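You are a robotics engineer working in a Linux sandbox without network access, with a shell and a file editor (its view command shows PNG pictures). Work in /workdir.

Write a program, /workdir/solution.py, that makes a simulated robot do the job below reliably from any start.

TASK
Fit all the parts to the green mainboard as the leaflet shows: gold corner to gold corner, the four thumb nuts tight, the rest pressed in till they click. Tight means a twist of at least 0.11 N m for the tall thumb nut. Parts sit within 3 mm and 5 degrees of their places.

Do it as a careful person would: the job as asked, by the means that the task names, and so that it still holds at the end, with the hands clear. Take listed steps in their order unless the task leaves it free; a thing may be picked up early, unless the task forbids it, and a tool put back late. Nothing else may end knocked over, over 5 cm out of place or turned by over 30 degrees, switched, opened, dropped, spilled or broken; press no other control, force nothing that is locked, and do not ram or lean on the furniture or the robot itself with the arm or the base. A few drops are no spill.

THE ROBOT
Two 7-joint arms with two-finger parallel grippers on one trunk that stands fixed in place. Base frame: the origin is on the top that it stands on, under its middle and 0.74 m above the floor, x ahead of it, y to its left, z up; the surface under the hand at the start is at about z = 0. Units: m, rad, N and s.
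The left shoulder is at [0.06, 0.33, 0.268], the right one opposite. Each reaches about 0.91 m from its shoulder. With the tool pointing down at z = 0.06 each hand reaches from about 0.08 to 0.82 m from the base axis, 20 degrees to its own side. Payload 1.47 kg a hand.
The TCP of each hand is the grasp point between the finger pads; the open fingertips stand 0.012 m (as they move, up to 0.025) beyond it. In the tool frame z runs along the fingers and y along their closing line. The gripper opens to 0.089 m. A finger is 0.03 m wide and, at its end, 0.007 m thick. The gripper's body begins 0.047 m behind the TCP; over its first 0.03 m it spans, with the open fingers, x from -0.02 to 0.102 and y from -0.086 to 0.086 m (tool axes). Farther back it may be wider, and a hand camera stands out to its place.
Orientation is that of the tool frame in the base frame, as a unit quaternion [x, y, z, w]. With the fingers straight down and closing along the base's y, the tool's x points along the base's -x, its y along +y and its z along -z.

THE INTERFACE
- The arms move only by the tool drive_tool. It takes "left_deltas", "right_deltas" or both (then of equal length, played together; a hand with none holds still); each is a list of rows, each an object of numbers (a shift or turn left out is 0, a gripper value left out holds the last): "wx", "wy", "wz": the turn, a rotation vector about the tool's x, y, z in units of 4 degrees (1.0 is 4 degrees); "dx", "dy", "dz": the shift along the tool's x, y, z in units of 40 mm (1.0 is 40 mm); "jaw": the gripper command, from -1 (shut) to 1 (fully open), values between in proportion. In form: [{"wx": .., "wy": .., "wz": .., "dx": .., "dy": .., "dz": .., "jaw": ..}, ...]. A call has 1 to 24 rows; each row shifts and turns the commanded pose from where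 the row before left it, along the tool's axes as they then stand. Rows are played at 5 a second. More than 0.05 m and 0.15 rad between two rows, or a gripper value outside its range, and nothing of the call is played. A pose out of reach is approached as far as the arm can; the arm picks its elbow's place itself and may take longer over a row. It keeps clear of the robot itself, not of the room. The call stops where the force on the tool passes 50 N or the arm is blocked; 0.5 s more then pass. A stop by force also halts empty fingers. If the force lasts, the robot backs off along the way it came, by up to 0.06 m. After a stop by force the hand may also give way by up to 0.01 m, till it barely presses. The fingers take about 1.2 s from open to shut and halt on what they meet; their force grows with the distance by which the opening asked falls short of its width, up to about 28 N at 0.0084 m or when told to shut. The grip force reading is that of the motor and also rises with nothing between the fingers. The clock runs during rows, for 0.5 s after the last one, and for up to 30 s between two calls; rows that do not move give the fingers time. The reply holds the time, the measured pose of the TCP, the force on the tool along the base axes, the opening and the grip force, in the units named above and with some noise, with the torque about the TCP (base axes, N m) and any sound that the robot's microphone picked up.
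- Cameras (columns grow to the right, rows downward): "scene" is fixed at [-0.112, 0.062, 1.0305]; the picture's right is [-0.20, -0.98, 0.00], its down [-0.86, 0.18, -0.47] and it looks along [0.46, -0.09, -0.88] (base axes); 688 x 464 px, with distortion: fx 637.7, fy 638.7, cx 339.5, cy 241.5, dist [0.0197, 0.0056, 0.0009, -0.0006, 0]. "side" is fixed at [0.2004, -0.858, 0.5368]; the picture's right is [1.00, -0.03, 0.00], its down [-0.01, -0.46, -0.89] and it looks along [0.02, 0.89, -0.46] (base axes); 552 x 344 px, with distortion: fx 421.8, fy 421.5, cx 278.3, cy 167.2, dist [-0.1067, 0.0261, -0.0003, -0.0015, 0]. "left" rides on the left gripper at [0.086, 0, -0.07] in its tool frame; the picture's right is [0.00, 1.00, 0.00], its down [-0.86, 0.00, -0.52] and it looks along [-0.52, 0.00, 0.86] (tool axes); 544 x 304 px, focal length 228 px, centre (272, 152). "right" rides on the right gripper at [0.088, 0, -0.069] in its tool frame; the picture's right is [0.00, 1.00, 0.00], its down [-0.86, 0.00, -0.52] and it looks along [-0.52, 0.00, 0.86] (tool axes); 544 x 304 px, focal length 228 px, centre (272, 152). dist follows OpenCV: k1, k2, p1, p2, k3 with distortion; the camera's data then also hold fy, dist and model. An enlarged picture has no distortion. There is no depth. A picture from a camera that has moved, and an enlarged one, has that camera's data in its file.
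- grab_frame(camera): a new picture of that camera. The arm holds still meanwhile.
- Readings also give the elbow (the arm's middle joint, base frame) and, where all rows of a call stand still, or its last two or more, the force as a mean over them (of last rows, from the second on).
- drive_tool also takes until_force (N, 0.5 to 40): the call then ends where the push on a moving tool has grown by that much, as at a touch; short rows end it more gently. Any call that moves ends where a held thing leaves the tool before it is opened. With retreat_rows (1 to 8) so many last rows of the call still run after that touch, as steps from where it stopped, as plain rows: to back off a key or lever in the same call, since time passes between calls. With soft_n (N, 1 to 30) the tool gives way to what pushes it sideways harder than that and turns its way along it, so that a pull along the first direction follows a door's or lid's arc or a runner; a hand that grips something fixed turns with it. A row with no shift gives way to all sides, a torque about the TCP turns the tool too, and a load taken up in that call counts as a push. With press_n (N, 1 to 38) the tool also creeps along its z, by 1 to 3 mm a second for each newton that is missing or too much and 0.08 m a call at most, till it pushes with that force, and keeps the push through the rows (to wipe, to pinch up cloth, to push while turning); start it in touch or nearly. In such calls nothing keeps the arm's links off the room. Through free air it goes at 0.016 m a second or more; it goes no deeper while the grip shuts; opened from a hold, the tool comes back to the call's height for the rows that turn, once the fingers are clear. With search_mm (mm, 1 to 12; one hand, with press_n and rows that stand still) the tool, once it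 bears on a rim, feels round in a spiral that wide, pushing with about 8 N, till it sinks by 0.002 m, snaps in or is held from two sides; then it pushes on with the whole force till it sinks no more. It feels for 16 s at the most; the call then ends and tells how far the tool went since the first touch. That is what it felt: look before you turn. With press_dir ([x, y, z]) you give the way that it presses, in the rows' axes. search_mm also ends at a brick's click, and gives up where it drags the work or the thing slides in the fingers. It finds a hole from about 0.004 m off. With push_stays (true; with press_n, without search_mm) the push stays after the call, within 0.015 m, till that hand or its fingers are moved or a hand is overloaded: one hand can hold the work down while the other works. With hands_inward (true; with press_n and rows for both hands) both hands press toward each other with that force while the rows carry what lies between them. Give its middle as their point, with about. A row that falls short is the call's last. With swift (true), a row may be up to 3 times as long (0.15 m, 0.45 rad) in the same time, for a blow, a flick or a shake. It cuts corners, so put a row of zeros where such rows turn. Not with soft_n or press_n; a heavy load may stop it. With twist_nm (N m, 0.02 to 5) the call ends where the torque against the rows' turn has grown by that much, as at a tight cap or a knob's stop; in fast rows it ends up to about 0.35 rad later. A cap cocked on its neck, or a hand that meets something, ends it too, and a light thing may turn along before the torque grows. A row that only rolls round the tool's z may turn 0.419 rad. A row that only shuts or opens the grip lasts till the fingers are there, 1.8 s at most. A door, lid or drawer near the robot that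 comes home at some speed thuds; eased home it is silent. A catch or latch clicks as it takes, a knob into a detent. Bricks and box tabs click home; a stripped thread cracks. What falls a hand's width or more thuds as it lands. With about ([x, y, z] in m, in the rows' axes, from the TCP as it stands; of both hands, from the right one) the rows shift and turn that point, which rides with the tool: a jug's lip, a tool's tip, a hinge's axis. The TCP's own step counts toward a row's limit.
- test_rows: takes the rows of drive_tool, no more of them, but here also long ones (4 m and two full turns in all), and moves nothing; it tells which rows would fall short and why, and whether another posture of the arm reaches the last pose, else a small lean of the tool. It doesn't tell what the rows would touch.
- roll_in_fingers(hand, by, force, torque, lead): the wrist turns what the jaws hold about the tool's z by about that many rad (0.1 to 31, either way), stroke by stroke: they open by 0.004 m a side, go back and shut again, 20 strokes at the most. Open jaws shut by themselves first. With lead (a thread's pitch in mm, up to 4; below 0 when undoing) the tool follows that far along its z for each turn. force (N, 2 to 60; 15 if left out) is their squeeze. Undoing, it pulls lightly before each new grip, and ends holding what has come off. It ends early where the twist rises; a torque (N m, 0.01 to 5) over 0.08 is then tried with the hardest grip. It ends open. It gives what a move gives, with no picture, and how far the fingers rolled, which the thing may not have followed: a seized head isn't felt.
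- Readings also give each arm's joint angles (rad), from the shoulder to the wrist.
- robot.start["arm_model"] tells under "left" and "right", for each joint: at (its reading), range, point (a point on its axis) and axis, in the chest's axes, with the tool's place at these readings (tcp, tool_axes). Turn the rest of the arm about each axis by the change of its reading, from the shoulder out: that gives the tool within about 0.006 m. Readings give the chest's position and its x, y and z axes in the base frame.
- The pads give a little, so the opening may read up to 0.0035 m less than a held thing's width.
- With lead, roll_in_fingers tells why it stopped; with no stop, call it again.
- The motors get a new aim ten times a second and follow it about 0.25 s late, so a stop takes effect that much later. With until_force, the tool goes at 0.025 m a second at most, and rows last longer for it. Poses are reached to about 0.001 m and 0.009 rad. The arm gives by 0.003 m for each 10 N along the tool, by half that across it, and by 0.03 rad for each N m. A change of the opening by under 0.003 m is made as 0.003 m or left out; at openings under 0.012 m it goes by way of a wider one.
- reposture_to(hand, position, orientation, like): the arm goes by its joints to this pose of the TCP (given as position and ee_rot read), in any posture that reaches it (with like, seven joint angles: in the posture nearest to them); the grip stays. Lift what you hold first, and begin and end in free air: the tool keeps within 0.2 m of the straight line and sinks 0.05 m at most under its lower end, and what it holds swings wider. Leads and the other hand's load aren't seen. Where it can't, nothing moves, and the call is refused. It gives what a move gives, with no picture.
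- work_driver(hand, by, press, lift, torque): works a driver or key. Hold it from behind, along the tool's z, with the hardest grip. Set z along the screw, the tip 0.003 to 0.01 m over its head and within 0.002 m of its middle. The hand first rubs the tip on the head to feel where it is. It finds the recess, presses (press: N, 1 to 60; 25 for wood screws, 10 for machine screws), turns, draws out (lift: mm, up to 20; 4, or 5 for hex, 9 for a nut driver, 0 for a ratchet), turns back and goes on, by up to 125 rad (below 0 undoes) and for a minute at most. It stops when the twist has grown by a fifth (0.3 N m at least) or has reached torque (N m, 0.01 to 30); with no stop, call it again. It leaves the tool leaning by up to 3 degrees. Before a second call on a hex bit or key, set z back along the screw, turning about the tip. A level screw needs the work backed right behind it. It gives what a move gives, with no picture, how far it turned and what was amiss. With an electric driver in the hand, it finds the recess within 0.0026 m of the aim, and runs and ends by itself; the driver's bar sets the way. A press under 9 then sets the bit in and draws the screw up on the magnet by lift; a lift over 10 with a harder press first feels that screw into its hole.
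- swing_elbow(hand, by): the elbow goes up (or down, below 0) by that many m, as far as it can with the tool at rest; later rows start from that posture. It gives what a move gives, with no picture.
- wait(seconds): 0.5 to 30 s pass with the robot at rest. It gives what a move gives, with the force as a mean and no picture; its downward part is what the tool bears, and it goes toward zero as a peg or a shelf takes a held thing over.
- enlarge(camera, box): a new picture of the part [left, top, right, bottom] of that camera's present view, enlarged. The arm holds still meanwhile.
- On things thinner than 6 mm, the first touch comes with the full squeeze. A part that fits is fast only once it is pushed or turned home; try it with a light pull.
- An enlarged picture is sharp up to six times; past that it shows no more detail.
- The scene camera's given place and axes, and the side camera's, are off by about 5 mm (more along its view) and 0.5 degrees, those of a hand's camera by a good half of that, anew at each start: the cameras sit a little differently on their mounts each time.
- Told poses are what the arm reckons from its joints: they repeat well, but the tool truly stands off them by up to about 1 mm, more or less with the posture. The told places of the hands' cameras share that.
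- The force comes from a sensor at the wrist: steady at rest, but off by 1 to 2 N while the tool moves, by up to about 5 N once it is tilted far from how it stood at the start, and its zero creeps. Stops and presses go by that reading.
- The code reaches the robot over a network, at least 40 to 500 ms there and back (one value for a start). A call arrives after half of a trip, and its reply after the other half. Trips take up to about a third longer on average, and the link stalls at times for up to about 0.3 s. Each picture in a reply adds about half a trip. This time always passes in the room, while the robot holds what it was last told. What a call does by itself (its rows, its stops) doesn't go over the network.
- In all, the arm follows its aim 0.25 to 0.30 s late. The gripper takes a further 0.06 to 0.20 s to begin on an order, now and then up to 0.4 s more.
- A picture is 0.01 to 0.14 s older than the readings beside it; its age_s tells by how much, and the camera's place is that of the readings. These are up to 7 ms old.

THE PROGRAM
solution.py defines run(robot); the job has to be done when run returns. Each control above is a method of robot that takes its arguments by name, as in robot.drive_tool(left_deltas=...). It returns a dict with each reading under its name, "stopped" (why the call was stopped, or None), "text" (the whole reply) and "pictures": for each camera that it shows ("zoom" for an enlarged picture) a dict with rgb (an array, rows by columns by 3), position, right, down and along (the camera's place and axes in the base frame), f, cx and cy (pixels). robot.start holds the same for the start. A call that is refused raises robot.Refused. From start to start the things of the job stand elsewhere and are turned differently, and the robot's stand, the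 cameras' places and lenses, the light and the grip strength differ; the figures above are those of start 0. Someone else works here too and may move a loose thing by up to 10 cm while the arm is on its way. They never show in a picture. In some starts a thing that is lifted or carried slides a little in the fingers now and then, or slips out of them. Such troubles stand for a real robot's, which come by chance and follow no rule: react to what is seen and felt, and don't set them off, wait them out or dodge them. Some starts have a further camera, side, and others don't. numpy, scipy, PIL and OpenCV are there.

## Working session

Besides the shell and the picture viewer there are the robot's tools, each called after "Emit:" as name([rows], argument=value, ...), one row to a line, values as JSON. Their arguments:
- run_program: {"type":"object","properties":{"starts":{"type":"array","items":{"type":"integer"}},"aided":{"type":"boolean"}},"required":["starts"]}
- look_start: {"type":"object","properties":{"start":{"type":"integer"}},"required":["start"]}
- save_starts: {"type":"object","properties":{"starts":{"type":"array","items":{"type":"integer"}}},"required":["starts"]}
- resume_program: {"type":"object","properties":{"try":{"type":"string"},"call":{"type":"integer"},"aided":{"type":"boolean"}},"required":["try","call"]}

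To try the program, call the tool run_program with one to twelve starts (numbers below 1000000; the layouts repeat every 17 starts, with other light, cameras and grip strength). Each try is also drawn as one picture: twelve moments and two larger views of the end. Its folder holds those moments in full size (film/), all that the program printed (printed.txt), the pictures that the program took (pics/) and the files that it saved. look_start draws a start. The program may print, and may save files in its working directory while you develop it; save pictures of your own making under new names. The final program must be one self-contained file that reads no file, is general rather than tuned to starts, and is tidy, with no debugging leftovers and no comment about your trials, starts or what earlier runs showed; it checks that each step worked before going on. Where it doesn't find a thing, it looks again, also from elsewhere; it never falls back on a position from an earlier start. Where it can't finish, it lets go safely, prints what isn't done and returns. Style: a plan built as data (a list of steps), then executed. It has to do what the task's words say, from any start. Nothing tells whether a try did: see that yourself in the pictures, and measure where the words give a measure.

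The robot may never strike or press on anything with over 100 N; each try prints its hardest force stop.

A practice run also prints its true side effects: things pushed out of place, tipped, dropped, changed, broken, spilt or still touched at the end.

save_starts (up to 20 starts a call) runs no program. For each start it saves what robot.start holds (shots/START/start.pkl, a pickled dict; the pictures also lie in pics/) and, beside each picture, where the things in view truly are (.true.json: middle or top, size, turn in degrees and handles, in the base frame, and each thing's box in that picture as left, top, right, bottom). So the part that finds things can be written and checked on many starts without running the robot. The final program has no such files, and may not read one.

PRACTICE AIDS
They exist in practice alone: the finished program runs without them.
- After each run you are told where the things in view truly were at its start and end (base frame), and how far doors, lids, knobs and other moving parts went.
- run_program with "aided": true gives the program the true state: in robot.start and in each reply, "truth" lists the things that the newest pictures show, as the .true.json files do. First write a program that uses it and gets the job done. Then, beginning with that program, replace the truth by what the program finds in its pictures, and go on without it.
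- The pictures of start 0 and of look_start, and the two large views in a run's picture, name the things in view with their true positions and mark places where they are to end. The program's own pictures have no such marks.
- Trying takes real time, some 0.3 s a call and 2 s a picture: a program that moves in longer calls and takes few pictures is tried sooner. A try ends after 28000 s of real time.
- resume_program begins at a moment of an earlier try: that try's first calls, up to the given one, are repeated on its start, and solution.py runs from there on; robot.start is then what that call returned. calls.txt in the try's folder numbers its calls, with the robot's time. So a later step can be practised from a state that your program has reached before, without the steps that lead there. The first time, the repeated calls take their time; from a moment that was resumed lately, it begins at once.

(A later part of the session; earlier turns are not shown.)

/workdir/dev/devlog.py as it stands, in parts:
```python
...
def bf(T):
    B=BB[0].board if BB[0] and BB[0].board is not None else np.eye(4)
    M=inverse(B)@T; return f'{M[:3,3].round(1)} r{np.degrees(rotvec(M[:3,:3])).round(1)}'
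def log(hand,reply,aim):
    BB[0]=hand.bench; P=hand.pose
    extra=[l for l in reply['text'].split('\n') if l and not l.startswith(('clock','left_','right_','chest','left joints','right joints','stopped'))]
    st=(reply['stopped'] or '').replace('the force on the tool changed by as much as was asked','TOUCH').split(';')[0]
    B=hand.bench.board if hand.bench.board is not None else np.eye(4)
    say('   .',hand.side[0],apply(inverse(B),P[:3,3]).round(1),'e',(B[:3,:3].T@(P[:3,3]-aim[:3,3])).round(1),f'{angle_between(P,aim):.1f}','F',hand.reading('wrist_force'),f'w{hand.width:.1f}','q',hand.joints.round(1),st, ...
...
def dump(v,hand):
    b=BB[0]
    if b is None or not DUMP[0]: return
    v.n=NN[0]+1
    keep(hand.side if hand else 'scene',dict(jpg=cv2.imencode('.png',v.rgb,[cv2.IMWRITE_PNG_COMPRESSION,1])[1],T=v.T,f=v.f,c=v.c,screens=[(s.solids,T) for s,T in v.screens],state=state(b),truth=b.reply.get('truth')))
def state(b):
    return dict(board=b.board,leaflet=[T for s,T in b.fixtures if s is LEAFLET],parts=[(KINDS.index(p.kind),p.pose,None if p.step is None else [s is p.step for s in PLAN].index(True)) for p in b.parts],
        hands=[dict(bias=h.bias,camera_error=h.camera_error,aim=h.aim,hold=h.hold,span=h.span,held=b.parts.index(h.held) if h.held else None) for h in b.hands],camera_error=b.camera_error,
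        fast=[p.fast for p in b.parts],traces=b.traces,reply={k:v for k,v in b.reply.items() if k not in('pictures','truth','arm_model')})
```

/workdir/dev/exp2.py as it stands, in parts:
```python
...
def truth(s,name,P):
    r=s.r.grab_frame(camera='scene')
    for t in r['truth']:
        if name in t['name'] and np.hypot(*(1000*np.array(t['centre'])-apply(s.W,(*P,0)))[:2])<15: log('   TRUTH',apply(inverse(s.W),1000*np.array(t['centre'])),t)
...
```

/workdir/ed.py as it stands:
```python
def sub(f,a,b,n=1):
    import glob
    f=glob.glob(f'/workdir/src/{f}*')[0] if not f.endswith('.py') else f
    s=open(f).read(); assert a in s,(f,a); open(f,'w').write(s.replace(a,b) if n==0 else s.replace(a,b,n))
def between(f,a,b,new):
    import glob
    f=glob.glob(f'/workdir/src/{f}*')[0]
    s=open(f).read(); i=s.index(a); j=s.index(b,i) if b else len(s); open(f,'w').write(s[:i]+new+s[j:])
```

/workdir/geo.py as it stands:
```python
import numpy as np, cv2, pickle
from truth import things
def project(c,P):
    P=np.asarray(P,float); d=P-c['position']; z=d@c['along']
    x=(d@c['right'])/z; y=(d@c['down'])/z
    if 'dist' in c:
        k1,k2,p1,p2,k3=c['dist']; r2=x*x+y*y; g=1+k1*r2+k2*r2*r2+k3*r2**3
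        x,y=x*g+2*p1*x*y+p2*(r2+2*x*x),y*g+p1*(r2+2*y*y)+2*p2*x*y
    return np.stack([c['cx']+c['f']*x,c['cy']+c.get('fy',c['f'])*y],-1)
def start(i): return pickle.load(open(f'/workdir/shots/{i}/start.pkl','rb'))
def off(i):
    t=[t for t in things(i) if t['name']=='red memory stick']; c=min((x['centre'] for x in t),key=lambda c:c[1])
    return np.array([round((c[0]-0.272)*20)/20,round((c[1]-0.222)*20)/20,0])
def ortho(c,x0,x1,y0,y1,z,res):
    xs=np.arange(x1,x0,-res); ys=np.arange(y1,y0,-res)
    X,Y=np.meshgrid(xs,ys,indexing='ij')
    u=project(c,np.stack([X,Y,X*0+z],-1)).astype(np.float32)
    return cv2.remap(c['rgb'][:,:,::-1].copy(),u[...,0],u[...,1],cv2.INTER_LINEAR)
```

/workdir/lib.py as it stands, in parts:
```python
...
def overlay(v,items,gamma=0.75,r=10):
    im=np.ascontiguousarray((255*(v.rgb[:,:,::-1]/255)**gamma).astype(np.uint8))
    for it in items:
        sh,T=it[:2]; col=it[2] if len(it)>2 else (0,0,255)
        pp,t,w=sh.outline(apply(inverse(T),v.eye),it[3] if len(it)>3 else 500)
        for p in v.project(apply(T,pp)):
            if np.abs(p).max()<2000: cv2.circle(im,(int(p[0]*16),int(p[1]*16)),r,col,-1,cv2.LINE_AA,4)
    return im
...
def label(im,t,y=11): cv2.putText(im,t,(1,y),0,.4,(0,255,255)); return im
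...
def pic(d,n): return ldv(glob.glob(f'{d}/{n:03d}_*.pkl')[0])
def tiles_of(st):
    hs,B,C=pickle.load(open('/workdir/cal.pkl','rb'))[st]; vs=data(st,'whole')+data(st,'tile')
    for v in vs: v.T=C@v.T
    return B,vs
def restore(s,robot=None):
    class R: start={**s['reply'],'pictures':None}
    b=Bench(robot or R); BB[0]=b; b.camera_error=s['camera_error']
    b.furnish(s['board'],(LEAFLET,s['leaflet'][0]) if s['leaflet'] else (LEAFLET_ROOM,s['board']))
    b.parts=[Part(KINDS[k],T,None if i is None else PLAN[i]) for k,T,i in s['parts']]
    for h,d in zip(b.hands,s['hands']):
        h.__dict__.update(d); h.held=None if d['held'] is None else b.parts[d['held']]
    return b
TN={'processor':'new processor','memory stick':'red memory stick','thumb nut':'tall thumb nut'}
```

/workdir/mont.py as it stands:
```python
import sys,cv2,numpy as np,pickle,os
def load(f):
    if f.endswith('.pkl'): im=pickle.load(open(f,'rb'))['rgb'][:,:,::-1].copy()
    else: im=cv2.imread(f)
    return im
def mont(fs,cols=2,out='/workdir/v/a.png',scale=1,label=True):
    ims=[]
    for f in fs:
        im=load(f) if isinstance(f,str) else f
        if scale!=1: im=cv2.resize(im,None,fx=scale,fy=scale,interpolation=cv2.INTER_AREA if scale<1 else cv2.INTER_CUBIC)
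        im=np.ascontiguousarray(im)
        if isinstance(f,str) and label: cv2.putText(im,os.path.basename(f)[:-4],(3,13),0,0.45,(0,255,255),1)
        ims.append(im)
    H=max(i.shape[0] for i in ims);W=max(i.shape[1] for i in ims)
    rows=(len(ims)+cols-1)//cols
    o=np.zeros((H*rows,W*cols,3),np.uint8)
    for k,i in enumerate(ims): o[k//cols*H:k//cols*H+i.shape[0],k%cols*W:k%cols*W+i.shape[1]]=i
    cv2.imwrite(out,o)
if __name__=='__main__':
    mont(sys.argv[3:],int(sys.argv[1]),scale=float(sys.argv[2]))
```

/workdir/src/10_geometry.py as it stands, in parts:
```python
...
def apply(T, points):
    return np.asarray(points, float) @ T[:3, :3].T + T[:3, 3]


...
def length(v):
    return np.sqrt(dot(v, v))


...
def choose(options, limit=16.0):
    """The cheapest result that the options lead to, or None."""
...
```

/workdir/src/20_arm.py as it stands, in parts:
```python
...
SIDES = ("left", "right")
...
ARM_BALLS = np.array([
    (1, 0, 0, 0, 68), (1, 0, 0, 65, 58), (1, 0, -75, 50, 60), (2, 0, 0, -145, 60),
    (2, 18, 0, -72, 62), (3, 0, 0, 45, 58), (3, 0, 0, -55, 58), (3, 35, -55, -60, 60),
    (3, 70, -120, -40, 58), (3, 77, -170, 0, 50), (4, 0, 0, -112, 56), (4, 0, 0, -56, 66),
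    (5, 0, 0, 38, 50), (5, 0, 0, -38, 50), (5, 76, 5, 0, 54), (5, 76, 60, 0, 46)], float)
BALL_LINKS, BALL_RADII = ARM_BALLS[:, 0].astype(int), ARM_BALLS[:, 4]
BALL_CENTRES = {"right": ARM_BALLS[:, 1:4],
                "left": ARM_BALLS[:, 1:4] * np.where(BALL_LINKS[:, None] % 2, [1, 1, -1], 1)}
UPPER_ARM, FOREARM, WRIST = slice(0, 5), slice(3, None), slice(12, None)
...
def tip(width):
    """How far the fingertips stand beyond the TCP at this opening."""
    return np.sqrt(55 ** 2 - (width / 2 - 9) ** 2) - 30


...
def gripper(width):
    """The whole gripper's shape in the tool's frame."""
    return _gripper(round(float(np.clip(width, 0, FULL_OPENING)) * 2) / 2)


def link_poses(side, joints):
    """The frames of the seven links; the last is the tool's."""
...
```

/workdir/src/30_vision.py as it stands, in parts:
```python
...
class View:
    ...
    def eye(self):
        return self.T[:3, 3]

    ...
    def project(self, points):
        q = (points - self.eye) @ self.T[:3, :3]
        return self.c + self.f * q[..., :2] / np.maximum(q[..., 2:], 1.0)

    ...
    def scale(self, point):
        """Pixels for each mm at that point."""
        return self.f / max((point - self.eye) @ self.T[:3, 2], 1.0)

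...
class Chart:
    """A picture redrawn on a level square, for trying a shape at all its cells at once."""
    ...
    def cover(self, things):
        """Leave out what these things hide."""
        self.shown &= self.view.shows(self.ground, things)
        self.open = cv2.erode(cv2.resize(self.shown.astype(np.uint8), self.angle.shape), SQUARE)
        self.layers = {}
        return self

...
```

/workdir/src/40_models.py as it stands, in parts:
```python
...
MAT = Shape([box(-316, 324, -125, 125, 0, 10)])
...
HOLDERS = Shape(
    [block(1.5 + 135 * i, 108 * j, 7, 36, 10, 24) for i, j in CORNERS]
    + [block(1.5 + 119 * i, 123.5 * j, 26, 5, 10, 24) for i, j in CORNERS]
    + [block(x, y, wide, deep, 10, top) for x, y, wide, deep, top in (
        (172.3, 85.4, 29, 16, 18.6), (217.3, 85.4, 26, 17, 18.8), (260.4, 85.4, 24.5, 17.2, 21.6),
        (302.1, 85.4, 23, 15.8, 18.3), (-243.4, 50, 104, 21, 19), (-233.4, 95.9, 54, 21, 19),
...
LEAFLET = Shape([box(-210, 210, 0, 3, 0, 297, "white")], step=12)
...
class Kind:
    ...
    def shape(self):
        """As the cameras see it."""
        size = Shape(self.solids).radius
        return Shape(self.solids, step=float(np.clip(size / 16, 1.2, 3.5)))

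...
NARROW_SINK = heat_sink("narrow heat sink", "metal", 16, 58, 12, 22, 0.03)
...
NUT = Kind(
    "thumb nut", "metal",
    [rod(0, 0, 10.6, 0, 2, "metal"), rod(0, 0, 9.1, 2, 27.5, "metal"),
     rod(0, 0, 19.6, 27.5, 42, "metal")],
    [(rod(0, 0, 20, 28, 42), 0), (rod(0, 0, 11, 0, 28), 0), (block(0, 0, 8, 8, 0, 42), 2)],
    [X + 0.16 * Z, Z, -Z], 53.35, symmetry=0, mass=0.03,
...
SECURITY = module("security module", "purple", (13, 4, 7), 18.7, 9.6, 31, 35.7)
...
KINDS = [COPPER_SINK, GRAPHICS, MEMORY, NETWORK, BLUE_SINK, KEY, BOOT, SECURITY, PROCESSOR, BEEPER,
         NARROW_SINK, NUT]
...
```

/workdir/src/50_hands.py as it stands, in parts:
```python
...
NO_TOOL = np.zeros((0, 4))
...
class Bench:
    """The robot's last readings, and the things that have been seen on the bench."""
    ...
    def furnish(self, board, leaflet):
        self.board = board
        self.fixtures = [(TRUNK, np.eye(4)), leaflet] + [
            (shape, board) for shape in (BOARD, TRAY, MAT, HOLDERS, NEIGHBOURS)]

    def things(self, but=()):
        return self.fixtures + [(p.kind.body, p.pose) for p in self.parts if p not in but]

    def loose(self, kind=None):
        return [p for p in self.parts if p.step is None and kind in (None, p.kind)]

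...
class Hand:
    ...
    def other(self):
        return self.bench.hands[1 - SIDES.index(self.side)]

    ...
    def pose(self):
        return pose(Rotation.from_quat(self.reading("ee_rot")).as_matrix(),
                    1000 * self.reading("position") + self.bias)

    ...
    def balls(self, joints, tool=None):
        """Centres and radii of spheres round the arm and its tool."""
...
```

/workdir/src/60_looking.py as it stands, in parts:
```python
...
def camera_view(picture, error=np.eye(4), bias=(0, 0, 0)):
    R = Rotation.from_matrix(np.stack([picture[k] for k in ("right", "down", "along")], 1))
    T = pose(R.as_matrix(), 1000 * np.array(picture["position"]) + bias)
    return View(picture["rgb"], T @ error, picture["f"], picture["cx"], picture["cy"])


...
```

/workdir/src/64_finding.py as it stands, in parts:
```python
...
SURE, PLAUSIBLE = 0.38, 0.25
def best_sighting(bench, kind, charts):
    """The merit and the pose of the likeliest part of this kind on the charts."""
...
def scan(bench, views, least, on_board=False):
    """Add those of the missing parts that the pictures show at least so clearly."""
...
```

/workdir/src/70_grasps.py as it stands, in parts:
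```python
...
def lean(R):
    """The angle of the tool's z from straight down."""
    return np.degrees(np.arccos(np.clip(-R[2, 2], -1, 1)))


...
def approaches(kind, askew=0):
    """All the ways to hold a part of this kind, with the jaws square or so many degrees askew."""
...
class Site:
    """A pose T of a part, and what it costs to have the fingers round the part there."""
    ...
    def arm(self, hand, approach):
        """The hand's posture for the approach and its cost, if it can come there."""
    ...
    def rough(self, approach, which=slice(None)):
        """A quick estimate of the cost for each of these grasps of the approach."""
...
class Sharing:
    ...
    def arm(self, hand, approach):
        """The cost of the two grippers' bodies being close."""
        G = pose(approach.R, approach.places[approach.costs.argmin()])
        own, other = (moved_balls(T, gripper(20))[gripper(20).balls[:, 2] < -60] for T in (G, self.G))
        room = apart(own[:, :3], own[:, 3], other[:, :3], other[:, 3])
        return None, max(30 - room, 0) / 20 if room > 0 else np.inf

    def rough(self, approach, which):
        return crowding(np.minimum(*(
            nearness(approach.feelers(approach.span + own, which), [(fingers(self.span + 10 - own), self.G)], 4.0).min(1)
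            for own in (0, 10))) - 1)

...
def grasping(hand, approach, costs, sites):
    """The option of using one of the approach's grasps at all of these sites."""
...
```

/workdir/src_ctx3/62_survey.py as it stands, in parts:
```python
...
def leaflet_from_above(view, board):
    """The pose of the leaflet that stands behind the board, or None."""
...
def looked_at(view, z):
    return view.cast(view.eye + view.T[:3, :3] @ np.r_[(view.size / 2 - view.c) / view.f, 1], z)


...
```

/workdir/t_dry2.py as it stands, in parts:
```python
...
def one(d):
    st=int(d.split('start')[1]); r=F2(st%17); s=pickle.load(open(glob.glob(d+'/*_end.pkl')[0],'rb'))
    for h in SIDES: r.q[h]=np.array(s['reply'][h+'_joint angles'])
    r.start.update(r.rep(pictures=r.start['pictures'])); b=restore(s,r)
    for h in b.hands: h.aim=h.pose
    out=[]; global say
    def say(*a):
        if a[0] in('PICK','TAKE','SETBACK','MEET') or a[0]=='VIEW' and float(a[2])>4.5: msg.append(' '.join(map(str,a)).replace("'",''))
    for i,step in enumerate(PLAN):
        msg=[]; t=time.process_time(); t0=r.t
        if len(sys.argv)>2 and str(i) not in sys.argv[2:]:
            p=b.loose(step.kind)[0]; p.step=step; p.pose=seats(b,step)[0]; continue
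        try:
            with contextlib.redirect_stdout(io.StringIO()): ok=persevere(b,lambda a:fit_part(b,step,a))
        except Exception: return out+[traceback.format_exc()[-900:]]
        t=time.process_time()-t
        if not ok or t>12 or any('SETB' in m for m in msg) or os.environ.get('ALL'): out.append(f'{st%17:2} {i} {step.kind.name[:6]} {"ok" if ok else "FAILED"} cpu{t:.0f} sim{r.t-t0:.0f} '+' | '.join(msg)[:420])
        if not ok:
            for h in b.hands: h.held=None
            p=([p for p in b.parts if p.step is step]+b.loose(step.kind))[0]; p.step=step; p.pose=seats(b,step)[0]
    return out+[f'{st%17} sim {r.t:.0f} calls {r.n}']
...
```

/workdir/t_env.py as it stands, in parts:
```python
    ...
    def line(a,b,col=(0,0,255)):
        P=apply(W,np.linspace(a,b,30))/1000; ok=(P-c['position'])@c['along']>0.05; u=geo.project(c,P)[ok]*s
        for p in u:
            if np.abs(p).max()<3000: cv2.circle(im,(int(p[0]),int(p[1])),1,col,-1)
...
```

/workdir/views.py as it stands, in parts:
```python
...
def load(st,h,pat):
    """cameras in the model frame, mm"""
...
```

View /workdir/v/a.png

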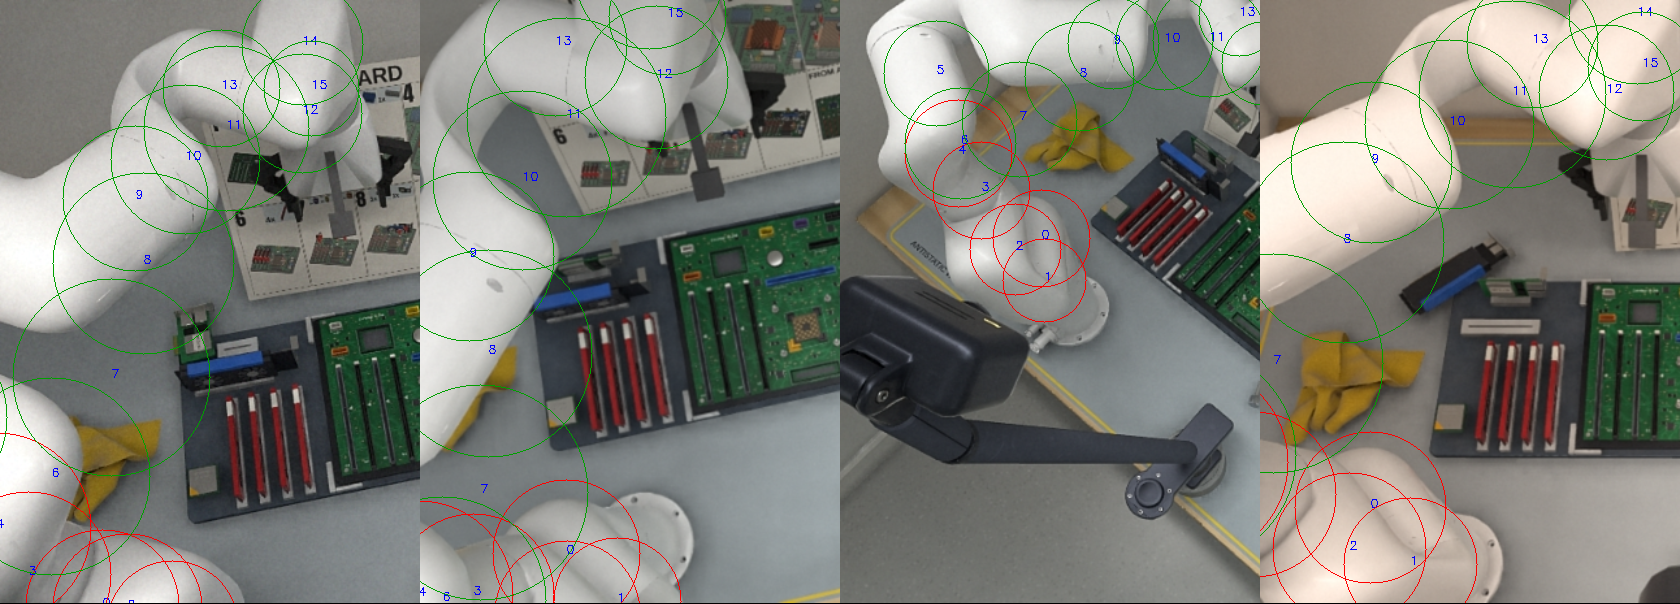

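```bash
cd /workdir && cat > /tmp/a.py <<'EOF'
exec(open('lib.py').read())
S=geo.start(4)
for s in SIDES:
    m=S['arm_model'][s]; print(s,np.round(S[s+'_joint angles'],2)); 
    J=m['joints'] if 'joints' in m else m
    for j in J: print('  ',j)
v=camera_view(S['pictures']['scene']); im=cv2.resize((255*(v.rgb[:330,:260,::-1]/255)**2).astype(np.uint8),None,fx=2.6,fy=2.6,interpolation=cv2.INTER_CUBIC)
T=link_poses('left',np.array(S['left_joint angles']))
for k in range(5):
    for a,c in zip(np.eye(3),((0,0,255),(0,255,0),(255,0,0))):
        u=v.project(apply(T[k],np.array([0*a,60*a])))*2.6; cv2.line(im,tuple(u[0].astype(int)),tuple(u[1].astype(int)),c,1); cv2.putText(im,str(k),tuple(u[1].astype(int)),0,.5,c)
cv2.imwrite('v/a.png',im)
EOF
python /tmp/a.py | cut -c1-160
```

```text
left [ 0.68 -0.23 -0.24  2.2  -0.06  1.16 -2.67]
   at
   range
   point
   axis
   slides
   tcp
   tool_axes
right [ 1.43 -0.46 -0.9   2.22 -0.38  1.24 -2.43]
   at
   range
   point
   axis
   slides
   tcp
   tool_axes
```

View /workdir/v/a.png

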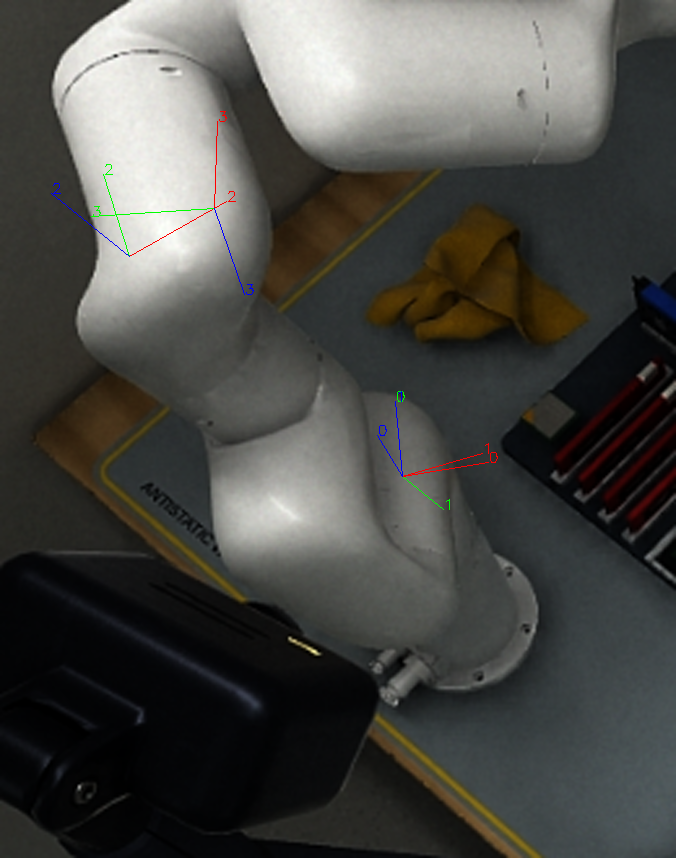

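```bash
cd /workdir && cat > /tmp/e.py <<'EOF'
from ed import *
between('20','    (1, 0, 0, 0, 68)','    (5, 0, 0, 38','''    (1, 0, 0, 0, 68), (1, 0, 0, 68, 60), (1, 0, -80, 60, 62), (2, 0, 0, -145, 60),
    (2, 5, 0, -72, 62), (3, 0, 0, -25, 58), (3, 0, 0, 60, 58), (3, 35, -55, 70, 58),
    (3, 70, -110, 35, 58), (3, 77, -170, 0, 52), (4, 0, -15, -112, 56), (4, 0, -25, -56, 62),
''')
sub('20','''"left": ARM_BALLS[:, 1:4] * np.where(BALL_LINKS[:, None] % 2, [1, 1, -1], 1)}''','''"left": ARM_BALLS[:, 1:4] * np.where(BALL_LINKS[:, None] % 2, [1, 1, -1], [1, -1, 1])}''')
EOF
PYTHONPATH=. python /tmp/e.py; cat > /tmp/a.py <<'EOF'
exec(open('lib.py').read())
s=pickle.load(open('runs/017_start1/state_8.pk','rb'))[0]; b=restore(s)
ims=[]
for st,cam in ((0,'scene'),(7,'scene'),(4,'scene'),(2,'scene')):
    S=geo.start(st); v=camera_view(S['pictures'][cam]); im=v.rgb[:,:,::-1].copy()
    for h in b.hands:
        c,r=h.balls(np.array(S[h.side+'_joint angles']),NO_TOOL)
        for k,(p,rr) in enumerate(zip(c,r)):
            u=v.project(p); cv2.circle(im,tuple(u.astype(int)),int(rr*v.scale(p)),(0,0,255) if k<5 else (0,160,0),1); cv2.putText(im,str(k),tuple(u.astype(int)),0,.4,(255,0,0))
    ims.append(im)
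cv2.imwrite('v/a.png',np.vstack([np.hstack(ims[:2]),np.hstack(ims[2:])]))
EOF
python /tmp/a.py
```

```text
(no output)
```

View /workdir/v/a.png

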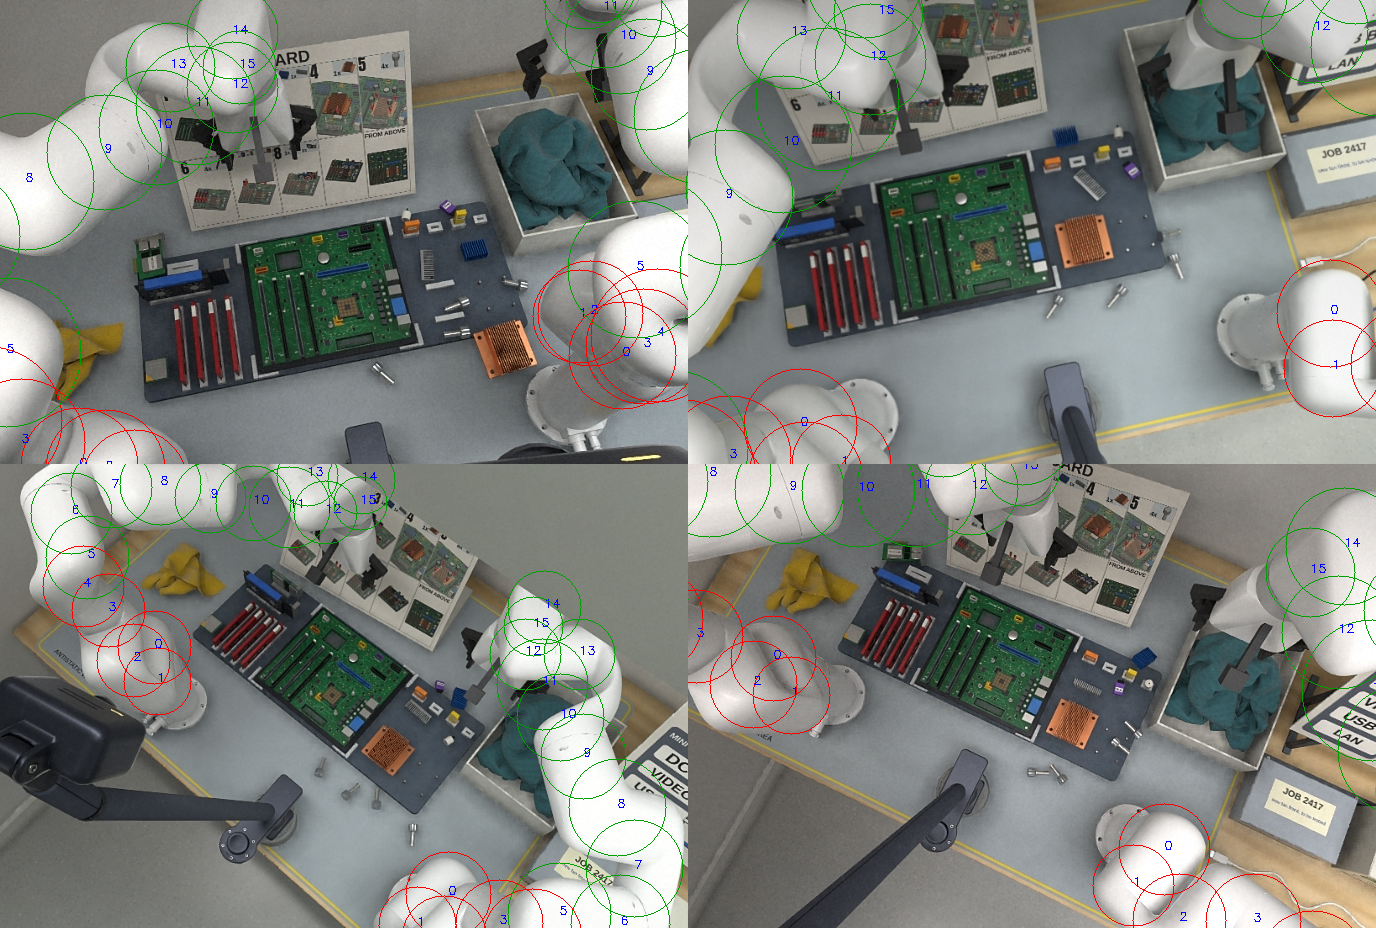

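```bash
cd /workdir && cat > /tmp/e.py <<'EOF'
from ed import *
sub('20','(4, 0, -15, -112, 56), (4, 0, -25, -56, 62)','(4, 0, 42, -118, 50), (4, 0, 66, -50, 52)')
EOF
PYTHONPATH=. python /tmp/e.py; cat > /tmp/a.py <<'EOF'
exec(open('lib.py').read())
R=sum([pickle.load(open(f,'rb')) for f in sorted(glob.glob('runs/018*/rec.pk'))],[])
s=pickle.load(open('runs/017_start1/state_8.pk','rb'))[0]; b=restore(s)
rows=[]; rows2=[]
for r in R:
    h=b.hands[SIDES.index(r['side'])]; way=np.linspace(r['a'],r['got'] if r['ok'] else r['b'],21)[4:]; c,rad=h.balls(way,gripper(r['w']).balls)
    oc,orad=h.other.balls(r['o'],gripper(88).balls)
    d=length(c[:,:,None]-oc)-rad[:,None]-orad
    i=np.unravel_index(d.argmin(),d.shape)
    if d.min()<22: rows.append((d.min(),r['ok'],r['side'][0],i[0]+4,i[1],i[2]))
    d2=length(c[:,12:,None]-c[:,None,:6])-rad[12:,None]-rad[:6]; i=np.unravel_index(d2.argmin(),d2.shape)
    if d2.min()<22 or not r['ok'] and d.min()>22: rows2.append((d2.min(),r['ok'],r['side'][0],i[0]+4,i[1]+12,i[2]))
for R_ in rows,rows2:
    print(' | '.join(' '.join(map(str,(round(r[0]),'ok' if r[1] else 'REFUSED',*r[2:]))) for r in sorted(R_,key=lambda r:r[0])))
EOF
python /tmp/a.py
```

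```text
-36 REFUSED r 19 14 1 | -34 REFUSED r 13 14 2 | -19 REFUSED r 20 26 1 | -18 REFUSED r 20 27 1 | -18 REFUSED r 20 40 1 | -17 REFUSED r 20 27 1 | -16 ok r 6 40 1 | -14 REFUSED r 20 26 1 | -13 ok r 5 40 1 | -9 ok r 20 46 1 | -8 ok r 16 26 1 | -2 ok r 20 47 1 | 0 ok r 4 46 1 | 2 ok r 20 34 1 | 2 ok r 20 39 1 | 2 ok l 4 1 34 | 4 ok l 20 26 1 | 6 ok r 4 46 1 | 7 ok r 8 40 1 | 8 ok r 20 45 0 | 9 ok r 6 34 1 | 9 ok r 6 40 1 | 10 ok r 20 40 1 | 11 ok r 20 36 1 | 11 ok l 10 27 1 | 11 ok l 6 26 1 | 12 ok l 20 40 1 | 13 ok r 5 38 1 | 13 ok r 20 40 1 | 13 ok l 20 35 1 | 13 ok r 14 14 1 | 13 ok l 15 14 2 | 14 ok l 16 26 1 | 16 ok r 20 27 1 | 16 ok r 20 40 1 | 16 ok l 20 26 2 | 18 ok l 18 14 2 | 19 ok r 20 14 27 | 19 ok r 4 14 1 | 19 ok r 4 39 1 | 19 ok l 7 40 26 | 20 ok r 20 26 1 | 20 ok l 20 26 1
-27 REFUSED l 20 14 1 | -26 REFUSED l 20 38 1 | -15 REFUSED l 20 38 1 | -5 REFUSED l 20 34 1 | 6 ok l 20 36 1 | 8 ok r 20 13 1 | 13 ok r 20 27 0 | 13 ok l 20 39 0 | 17 ok r 4 26 0 | 19 ok r 20 26 0 | 20 ok r 20 46 1 | 21 ok r 20 14 1
```

```bash
cd /workdir; cat > lg.sh <<'EOF'
#!/bin/bash
# lg.sh run_start from [to]   compact log between step marks; S=1: only events
sed -n "/===== $2 /,/===== ${3:-end} /p" /workdir/runs/${1%_*}_start${1#*_}/log.txt | sed 's/ q \[[^]]*\]//; s/  */ /g; s/\[ /[/g; s/ \]/]/g; s/array//g; s/stopped in row [0-9]* ([a-z]* hand)://; s/|[0-9]*\]/]/; s/INSPECT \([0-9. ]*\) \[.*moved/INSP \1/; s/ e \[[^]]*\] [0-9.]* F/ F/; s/\.\([] ]\)/\1/g; s/PIN \([a-z ]*\) \[[^]]*\]/PIN \1/' | grep -v -e ' VIEW ' -e ANCHOR | if [ -n "$S" ]; then grep -v '^\[[0-9]*\]  *[lr] .*w[0-9.]* $'; else cat; fi | cut -c1-${W:-170}
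EOF
S=1 ./lg.sh 017_7 12 13; echo; S=1 ./lg.sh 017_5 9 12 | tail -12;  S=1 ./lg.sh 017_5 15 16 | head -8; S=1 ./lg.sh 017_9 12 13 | tail -8
```

```text
[226] ===== 12 clock 225.8 pic 41
[235] PIN security module -> 0.63 [299.1 65.7 15.5] r[88.1 22.1 16]
[235] PIN licence key -> 0.55 [261.9 85.3 10.6] r[1.7 1.1 -177.1]
[235] PICK right c12.8 ['Site'] tilt 4/90 31.0 [38.0] [-16.9 -2 15.5]
[252] CONFIRM 0.74 [0.76 0.96 1] [0.11 -0.88 -0.05]
[261] SETBACK the fingers did not get round the security module 44
[271] PIN security module -> 0.60 [298.6 67.6 16.4] r[90 22.2 15.5]
[271] PIN licence key -> 0.58 [261 84.7 11.8] r[0.9 1 -177.9]
[271] PICK right c10.6 ['Site'] tilt 5/90 31.0 [38.0] [-18.2 -2 15.5]
[279] CONFIRM 0.72 [0.74 0.96 1] [0.39 -0.4 -0.19]
[289] SETBACK the fingers did not get round the security module 47
[311] PIN security module -> 0.59 [298.7 68.6 15.7] r[87.8 22.7 13.3]
[311] PIN licence key -> 0.55 [260.6 84.8 10.8] r[-1 0.6 -178.5]
[311] PICK right c12.5 ['Site'] tilt 6/90 31.0 [35.0] [-18.2 -2 15.5]
[320] CONFIRM 0.69 [0.71 0.96 1] [0.32 -0.58 -0.1]
[330] SETBACK the fingers did not get round the security module 50
[336] TRUTH security module [304.9 57.2 15] -70.0 90
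[336] ===== 13 clock 336.0 pic 50

[183] PIN processor -> 0.45 [-150.8 -104.2 13.1] r[10.5 9.4 88.7]
[183] PICK right c1.6 ['Site', 'Site'] tilt 1/0 6.8 [18.8, 15.8] [0 0 27]
[197] CONFIRM 0.86 [0.87 0.98 0.91] [0.35 0.02 0.04]
[206] SETBACK the robot refused reposture_to: it found no way there; nothing moved 36
[206] SETBACK the robot refused reposture_to: it found no way there; nothing moved 36
[206] SETBACK the robot refused reposture_to: it found no way there; nothing moved 36
[206] SETBACK the robot refused reposture_to: it found no way there; nothing moved 36
[206] TRUTH red memory stick [-33.3 -36.6 45] -90.0 0
[206] TRUTH red memory stick [-190.3 -47.5 72] -90.0 0
[206] TRUTH red memory stick [-219.3 -46.5 28] -90.0 0
[206] TRUTH red memory stick [-247.3 -46.5 28] -90.0 0
[206] ===== 12 clock 205.7 pic 36
[717] ===== 15 clock 716.8 pic 114
[730] PIN boot module -> 0.50 [171.3 86.2 11.4] r[-4.8 3.2 -179.3]
[730] PIN beeper -> 0.70 [173.7 43.4 11.5] r[1.9 -0.4 179.8]
[730] PICK right c0.6 ['Site', 'Site'] tilt 4/0 9.0 [21.0, 18.0] [0 0 26.2]
[735] CONFIRM 0.74 [0.79 0.89 1] [0.39 0.69 0.04]
[746]  r [-95.1 57.9 172] F [-0.3 -0.3 -0.3] w0.0 stopped (right hand): the held thing left the tool 
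[746] SETBACK the boot module slipped out of the fingers 117
[755] SIGHT memory stick 0.57 [-189.1 -40.9 15.6] r[20.7 88.3 -17.1]
[406] PIN security module -> 0.63 [211.5 43.3 10] r[-2 -1.8 177.5]
[406] PIN blue heat sink -> 0.65 [273 25.5 11.7] r[0.9 2.4 179.7]
[406] PICK left c0.7 ['Site', 'Site'] tilt 2/0 9.6 [21.6, 18.6] [0 0 19]
[421] CONFIRM 0.77 [0.79 0.96 1] [-0.17 0.1 0]
[431]  l [210.8 43.3 96.7] F [0.3 0.1 0.2] w0.0  the held thing left the tool 
[431] SETBACK the security module slipped out of the fingers 81
[434] TRUTH security module [212.6 43.7 26] 88.0 0
[434] ===== 13 clock 434.3 pic 81
```

```bash
cd /workdir && ./lg.sh 017_7 12 13 | sed -n '8,17p'; grep SIGHT runs/017_start5/log.txt | head -24 | grep -i proc; cat > show.py <<'EOF'
"""show.py run_start n[:size] ... : pictures with overlay of the parts as known after it"""
exec(open('lib.py').read())
d='runs/%s_start%s'%tuple(sys.argv[1].split('_')); ims=[]
for a in sys.argv[2:]:
    if '_' in a: d='runs/%s_start%s'%tuple(a.split('_')); continue
    n=int(a.rstrip('o')); v=pic(d,n)
    try: s=pic(d,n+1).d['state'] if a.endswith('oo') else v.d['state']
    except IndexError: s=v.d['state']
    im=overlay(v,[(KINDS[k].shape,T,(0,255,255) if i is None else (255,0,255),150) for k,T,i in s['parts']] if a.endswith('o') else [],r=9)
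    im=cv2.resize(im,(544,round(544*im.shape[0]/im.shape[1])))[:340]; im=cv2.copyMakeBorder(im,0,340-im.shape[0],0,0,0) if 'scene' in ''.join(sys.argv) else im[:304]
    ims.append(label(im,d[5:]+' '+v.name))
while len(ims)%3 and len(ims)>3: ims.append(0*ims[0])
cv2.imwrite('v/a.png',np.vstack([np.hstack(ims[i:i+3]) for i in range(0,len(ims),3)]))
EOF
python show.py 017_7 42 43oo 44 017_5 34oo 35oo 36o
```

```text
[250]  r [301 48.8 119.2] F [0.6 -1.3 0.1] w38.1 
[252]  r [295.8 46.7 94.4] F [0.7 -1.2 0.7] w38.1 
[252] CONFIRM 0.74 [0.76 0.96 1] [0.11 -0.88 -0.05]
[256]  r [293.4 46 39.7] F [0.5 -1.1 0.4] w38.1 
[257]  r [293.5 45.7 42.4] F [-2.5 -1.9 7.6] w24.3 
[259]  r [293.5 45.8 42.5] F [0.9 -1 0.7] w38.1 
[261]  r [296.6 47.3 94.3] F [0.9 -1 0] w38.1 
[261] SETBACK the fingers did not get round the security module 44
[267]  r [261.8 48.8 109.3] F [0.8 -1 0.5] w38.1 
[271]  r [301.4 49 118.7] F [0.9 -1 0.1] w38.1 
[56|18] SIGHT processor 0.41 [-119.  -109.8   28. ] r[-3.7 -8.4 88.7]
```

View /workdir/v/a.png

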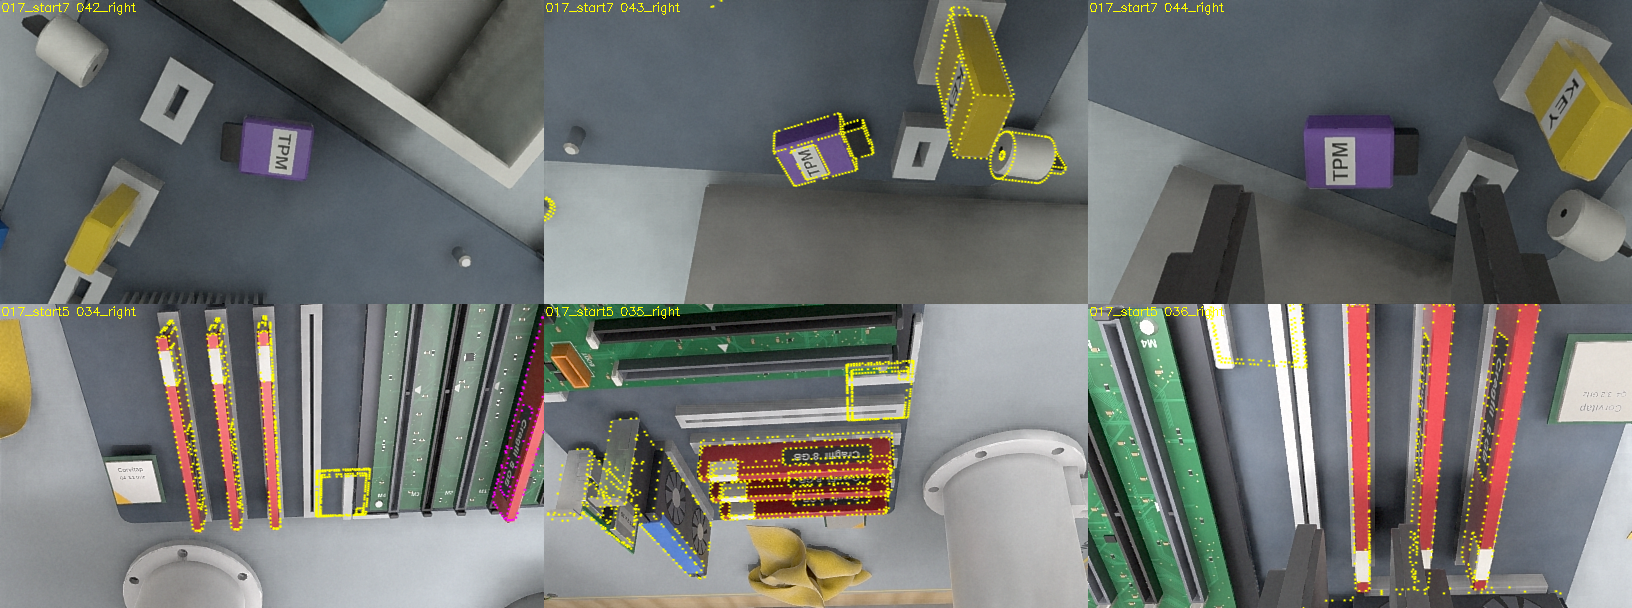

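```bash
cd /workdir && cat > /tmp/a.py <<'EOF'
exec(open('lib.py').read())
b=restore(pic('runs/017_start7',44).d['state']); part=b.loose(SECURITY)[0]; print(bf(part.pose))
site=Site(b,[part],part.pose,(6.,3.5,2.),{})
for askew in (0,12,24,36):
    res=[]
    for a in approaches(SECURITY,askew):
        if lean(site.T[:3,:3]@a.R)<76:
            base=0.8*(lean(site.T[:3,:3]@a.R)/45)**2
            r=(a.costs+base+site.rough(a)).min()
            if r<9:
                g=choose([grasping(h,a,a.costs+base,[site]) for h in b.hands],15)
                if g: res.append((g.cost,r,round(a.least),round(lean(part.pose@g.G)),g.hand.side,site.arm(g.hand,a)[1],g.openings,apply(g.G,[0,0,tip(g.span)])))
    for r in sorted(res,key=lambda r:r[0])[:4]: print(askew,*[np.round(x,1) if not isinstance(x,str) else x for x in r])
EOF
python /tmp/a.py
```

```text
[299.2  65.7  15.4] r[87.6 22.5 15.6]
0 5.8 2.3 31 4 right 0.1 [38.] [-16.9  -2.   15.5]
0 11.6 3.7 31 56 right 0.2 [35.] [ 3.9 10.  15.5]
0 12.7 2.7 31 26 right 0.0 [35.] [11.7  5.  15.5]
0 12.8 2.7 31 26 right 0.1 [35.] [11.7  5.  15.5]
12 9.8 4.9 31 4 right 0.1 [37.] [-12.7  -4.   12.8]
24 8.3 4.9 19 43 left 0.2 [33.8] [ 2.   8.  23.4]
```

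```bash
cd /workdir && for d in runs/01[3467]*; do echo -n "${d#runs/}: "; sed -n '1,/=====/p' $d/log.txt | grep SIGHT | sed 's/.*SIGHT //; s/ \[.*//' | awk '{s=$NF; if (s<0.52) printf "%s %s, ",substr($1,1,5),s}'; echo; done; echo; cat runs/01[67]*/log.txt | grep " PIN " | sed 's/.*PIN //; s/ \[.*->//; s/ \[.*//' | awk '{k=$1; v[k]=v[k]" "substr($NF,3)} END{for(k in v) print k,v[k]}' | cut -c1-200; cat t_scan.py | head -40
```

```text
013_start34: coppe 0.10, graph 0.49, memor 0.51, memor 0.51, memor 0.49, netwo 0.49, proce 0.50, thumb 0.43, thumb 0.34, thumb 0.29, 
014_start37: coppe 0.48, graph 0.42, netwo 0.50, secur 0.48, proce 0.32, thumb 0.46, thumb 0.43, thumb 0.27, proce 0.32, thumb 0.50, thumb 0.27, thumb 0.34, 
014_start40: graph 0.42, licen 0.48, thumb 0.44, 
014_start42: graph 0.43, secur 0.48, thumb 0.47, thumb 0.42, thumb 0.39, 
014_start44: graph 0.43, memor 0.50, secur 0.39, thumb 0.45, thumb 0.43, 
014_start45: coppe 0.30, graph 0.47, netwo 0.37, blue 0.39, thumb 0.39, thumb 0.36, netwo 0.00, thumb 0.40, thumb 0.29, netwo 0.00, thumb 0.18, netwo 0.00, thumb 0.26, netwo 0.00, thumb 0.47, netwo 0.00, netwo 0.00, netwo 0.37, netwo 0.37, 
014_start46: graph 0.42, licen 0.50, proce 0.48, thumb 0.51, thumb 0.50, thumb 0.44, thumb 0.30, thumb 0.34, thumb 0.44, 
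014_start47: graph 0.38, netwo 0.50, thumb 0.42, thumb 0.38, thumb 0.36, thumb 0.47, 
014_start50: graph 0.45, memor 0.51, memor 0.50, netwo 0.49, blue 0.40, thumb 0.41, thumb 0.32, thumb 0.42, 
016_start11: graph 0.51, thumb 0.45, thumb 0.34, thumb 0.33, thumb 0.48, 
016_start13: coppe 0.18, graph 0.41, memor 0.51, memor 0.51, memor 0.45, netwo 0.51, thumb 0.50, thumb 0.50, thumb 0.27, thumb 0.49, 
017_start1: proce 0.23, thumb 0.47, thumb 0.46, thumb 0.45, proce 0.22, 
017_start2: netwo 0.41, proce 0.34, thumb 0.50, thumb 0.48, thumb 0.41, thumb 0.40, proce 0.23, proce 0.36, 
017_start4: secur 0.42, proce 0.33, thumb 0.44, thumb 0.36, proce 0.31, thumb 0.47, proce 0.40, 
017_start5: netwo 0.47, licen 0.48, proce 0.41, thumb 0.45, thumb 0.43, thumb 0.40, thumb 0.30, thumb 0.23, 
017_start7: proce 0.37, thumb 0.43, thumb 0.40, proce 0.35, 
017_start9: netwo 0.35, proce 0.40, thumb 0.49, thumb 0.46, thumb 0.41, thumb 0.38, netwo 0.00, netwo 0.00, netwo 0.00, netwo 0.00, netwo 0.28, netwo 0.30, 

beeper  61 66 78 81 84 62 72 24 42 59 71 66 68 70 61 61 61 64 61 74 76 29 23
processor  58 56 50 56 31 37 35 31 45 28
security  62 63 50 60 60 54 66 69 49 62 62 60 61 70 63 60 59 59 56 63
network  57 66 32 23 48 53 51 56 46 57 47 49
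narrow  64 56 75 63 70 77 72 76 75 55 54 45
graphics  50 49 35 57 31 23 48 47 54 32 22 41 38 43 54 17 09 49 47 49 42 34 45 52 37 49
licence  54 60 54 59 61 50 60 55 55 58 55 56 51
thumb  48 54 64 57 41 57 55 56 42 43 16 18
memory  51 73 63 53 63 65 70 66 50 57 59 61 63 60 60 63 65 70 68 60 60 66 62 65 62 66 57 80 64 57 70 63 57 62 54 60 53 66 60 64 59
copper  73 57 65 74 63 61
boot  53 59 54 51 52 58 56 54 53 52 58 60 62 50 63 54 54 54 53 59 56
blue  80 68 58 45 53 58 65 61 52
exec(open('lib.py').read())
def one(st):
    B,vs=tiles_of(st); L=leaflet_from_above(vs[0],B)
    class R: start=geo.start(st%17)
    b=Bench(R); BB[0]=b; b.furnish(B,(LEAFLET,L)); tr=truth.things(st%17); t=time.time(); out=[]
    global best_sighting
    bs=best_sighting
    def spy(b,k,ch):
        m,T=bs(b,k,ch)
        if T is not None:
            p=apply(T,k.shape.centre); d=min([np.linalg.norm(1000*np.array(x['centre'])-p) for x in tr if x['name']==TN.get(k.name,k.name)],default=-1)
            v=min(vs[1:],key=lambda v:np.abs(v.project(p)/v.size-.5).max())
            out.append((k.name,m,d,label(label(overlay(crop(v,p,2.6*k.shape.radius,110),[(k.shape,T,(0,255,0) if m>SURE else (0,0,255),120)],r=7),f'{m:.2f}'),f'{st%17} d{d:.0f}',106)))
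        return m,T
    best_sighting=spy; scan(b,vs[1:],PLAUSIBLE); best_sighting=bs
    print(st,f'{time.time()-t:.0f}s'); return out
if __name__=='__main__':
    from multiprocessing import Pool
    R=Pool(2).map(one,range(17,34),1); pickle.dump(R,open('v/scan.pkl','wb'))
```

```bash
cd /workdir && cat > t_cand.py <<'EOF'
"""collect true and false candidates in the scene tiles -> v/cand.pkl"""
exec(open('lib.py').read())
def one(st):
    B,vs=tiles_of(st); L=leaflet_from_above(vs[0],B)
    class R: start=geo.start(st%17)
    b=Bench(R); BB[0]=b; b.furnish(B,(LEAFLET,L)); tr=truth.things(st%17); out=[]
    scan(b,vs[1:],SURE); good=[]
    for p in b.parts:
        d=min([np.linalg.norm(1000*np.array(x['centre'])-p.centre) for x in tr if x['name']==TN.get(p.kind.name,p.kind.name)],default=0)
        if d<14: good.append(p)
    b.parts=good
    for p in good:
        oth=b.things([p]); i=max(range(1,len(vs)),key=lambda i:merit(p.kind.shape,p.pose,[vs[i]],oth)); out.append((st,KINDS.index(p.kind),True,i,p.pose,good.index(p)))
    global merit
    m0=merit; known=[t for t in b.things() if t[0] not in (MAT,HOLDERS)]
    charts=[Chart(view,looked_at(view,20),170,pitch).cover(known) for pitch in (1.2,2.) for view in vs[1:]]
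    for kind in KINDS:
        if kind in (NARROW_SINK,NUT): charts=[c.cover([(HOLDERS,B)]) for c in charts]
        def spy(shape,T,views,others):
            c=apply(T,shape.centre)
            if all(np.linalg.norm(1000*np.array(x['centre'])-c)>22 for x in tr if x['name']==TN.get(kind.name,kind.name)): out.append((st,KINDS.index(kind),False,vs.index(views[0]),T,None))
            return 0
        merit=spy; best_sighting(b,kind,charts); merit=m0
    return st,state(b),out
if __name__=='__main__':
    from multiprocessing import Pool
    pickle.dump(Pool(2).map(one,range(17,34),1),open('v/cand.pkl','wb'))
EOF
time python t_cand.py
```

```text
real	4m17.509s
user	7m53.976s
sys	0m2.058s
```

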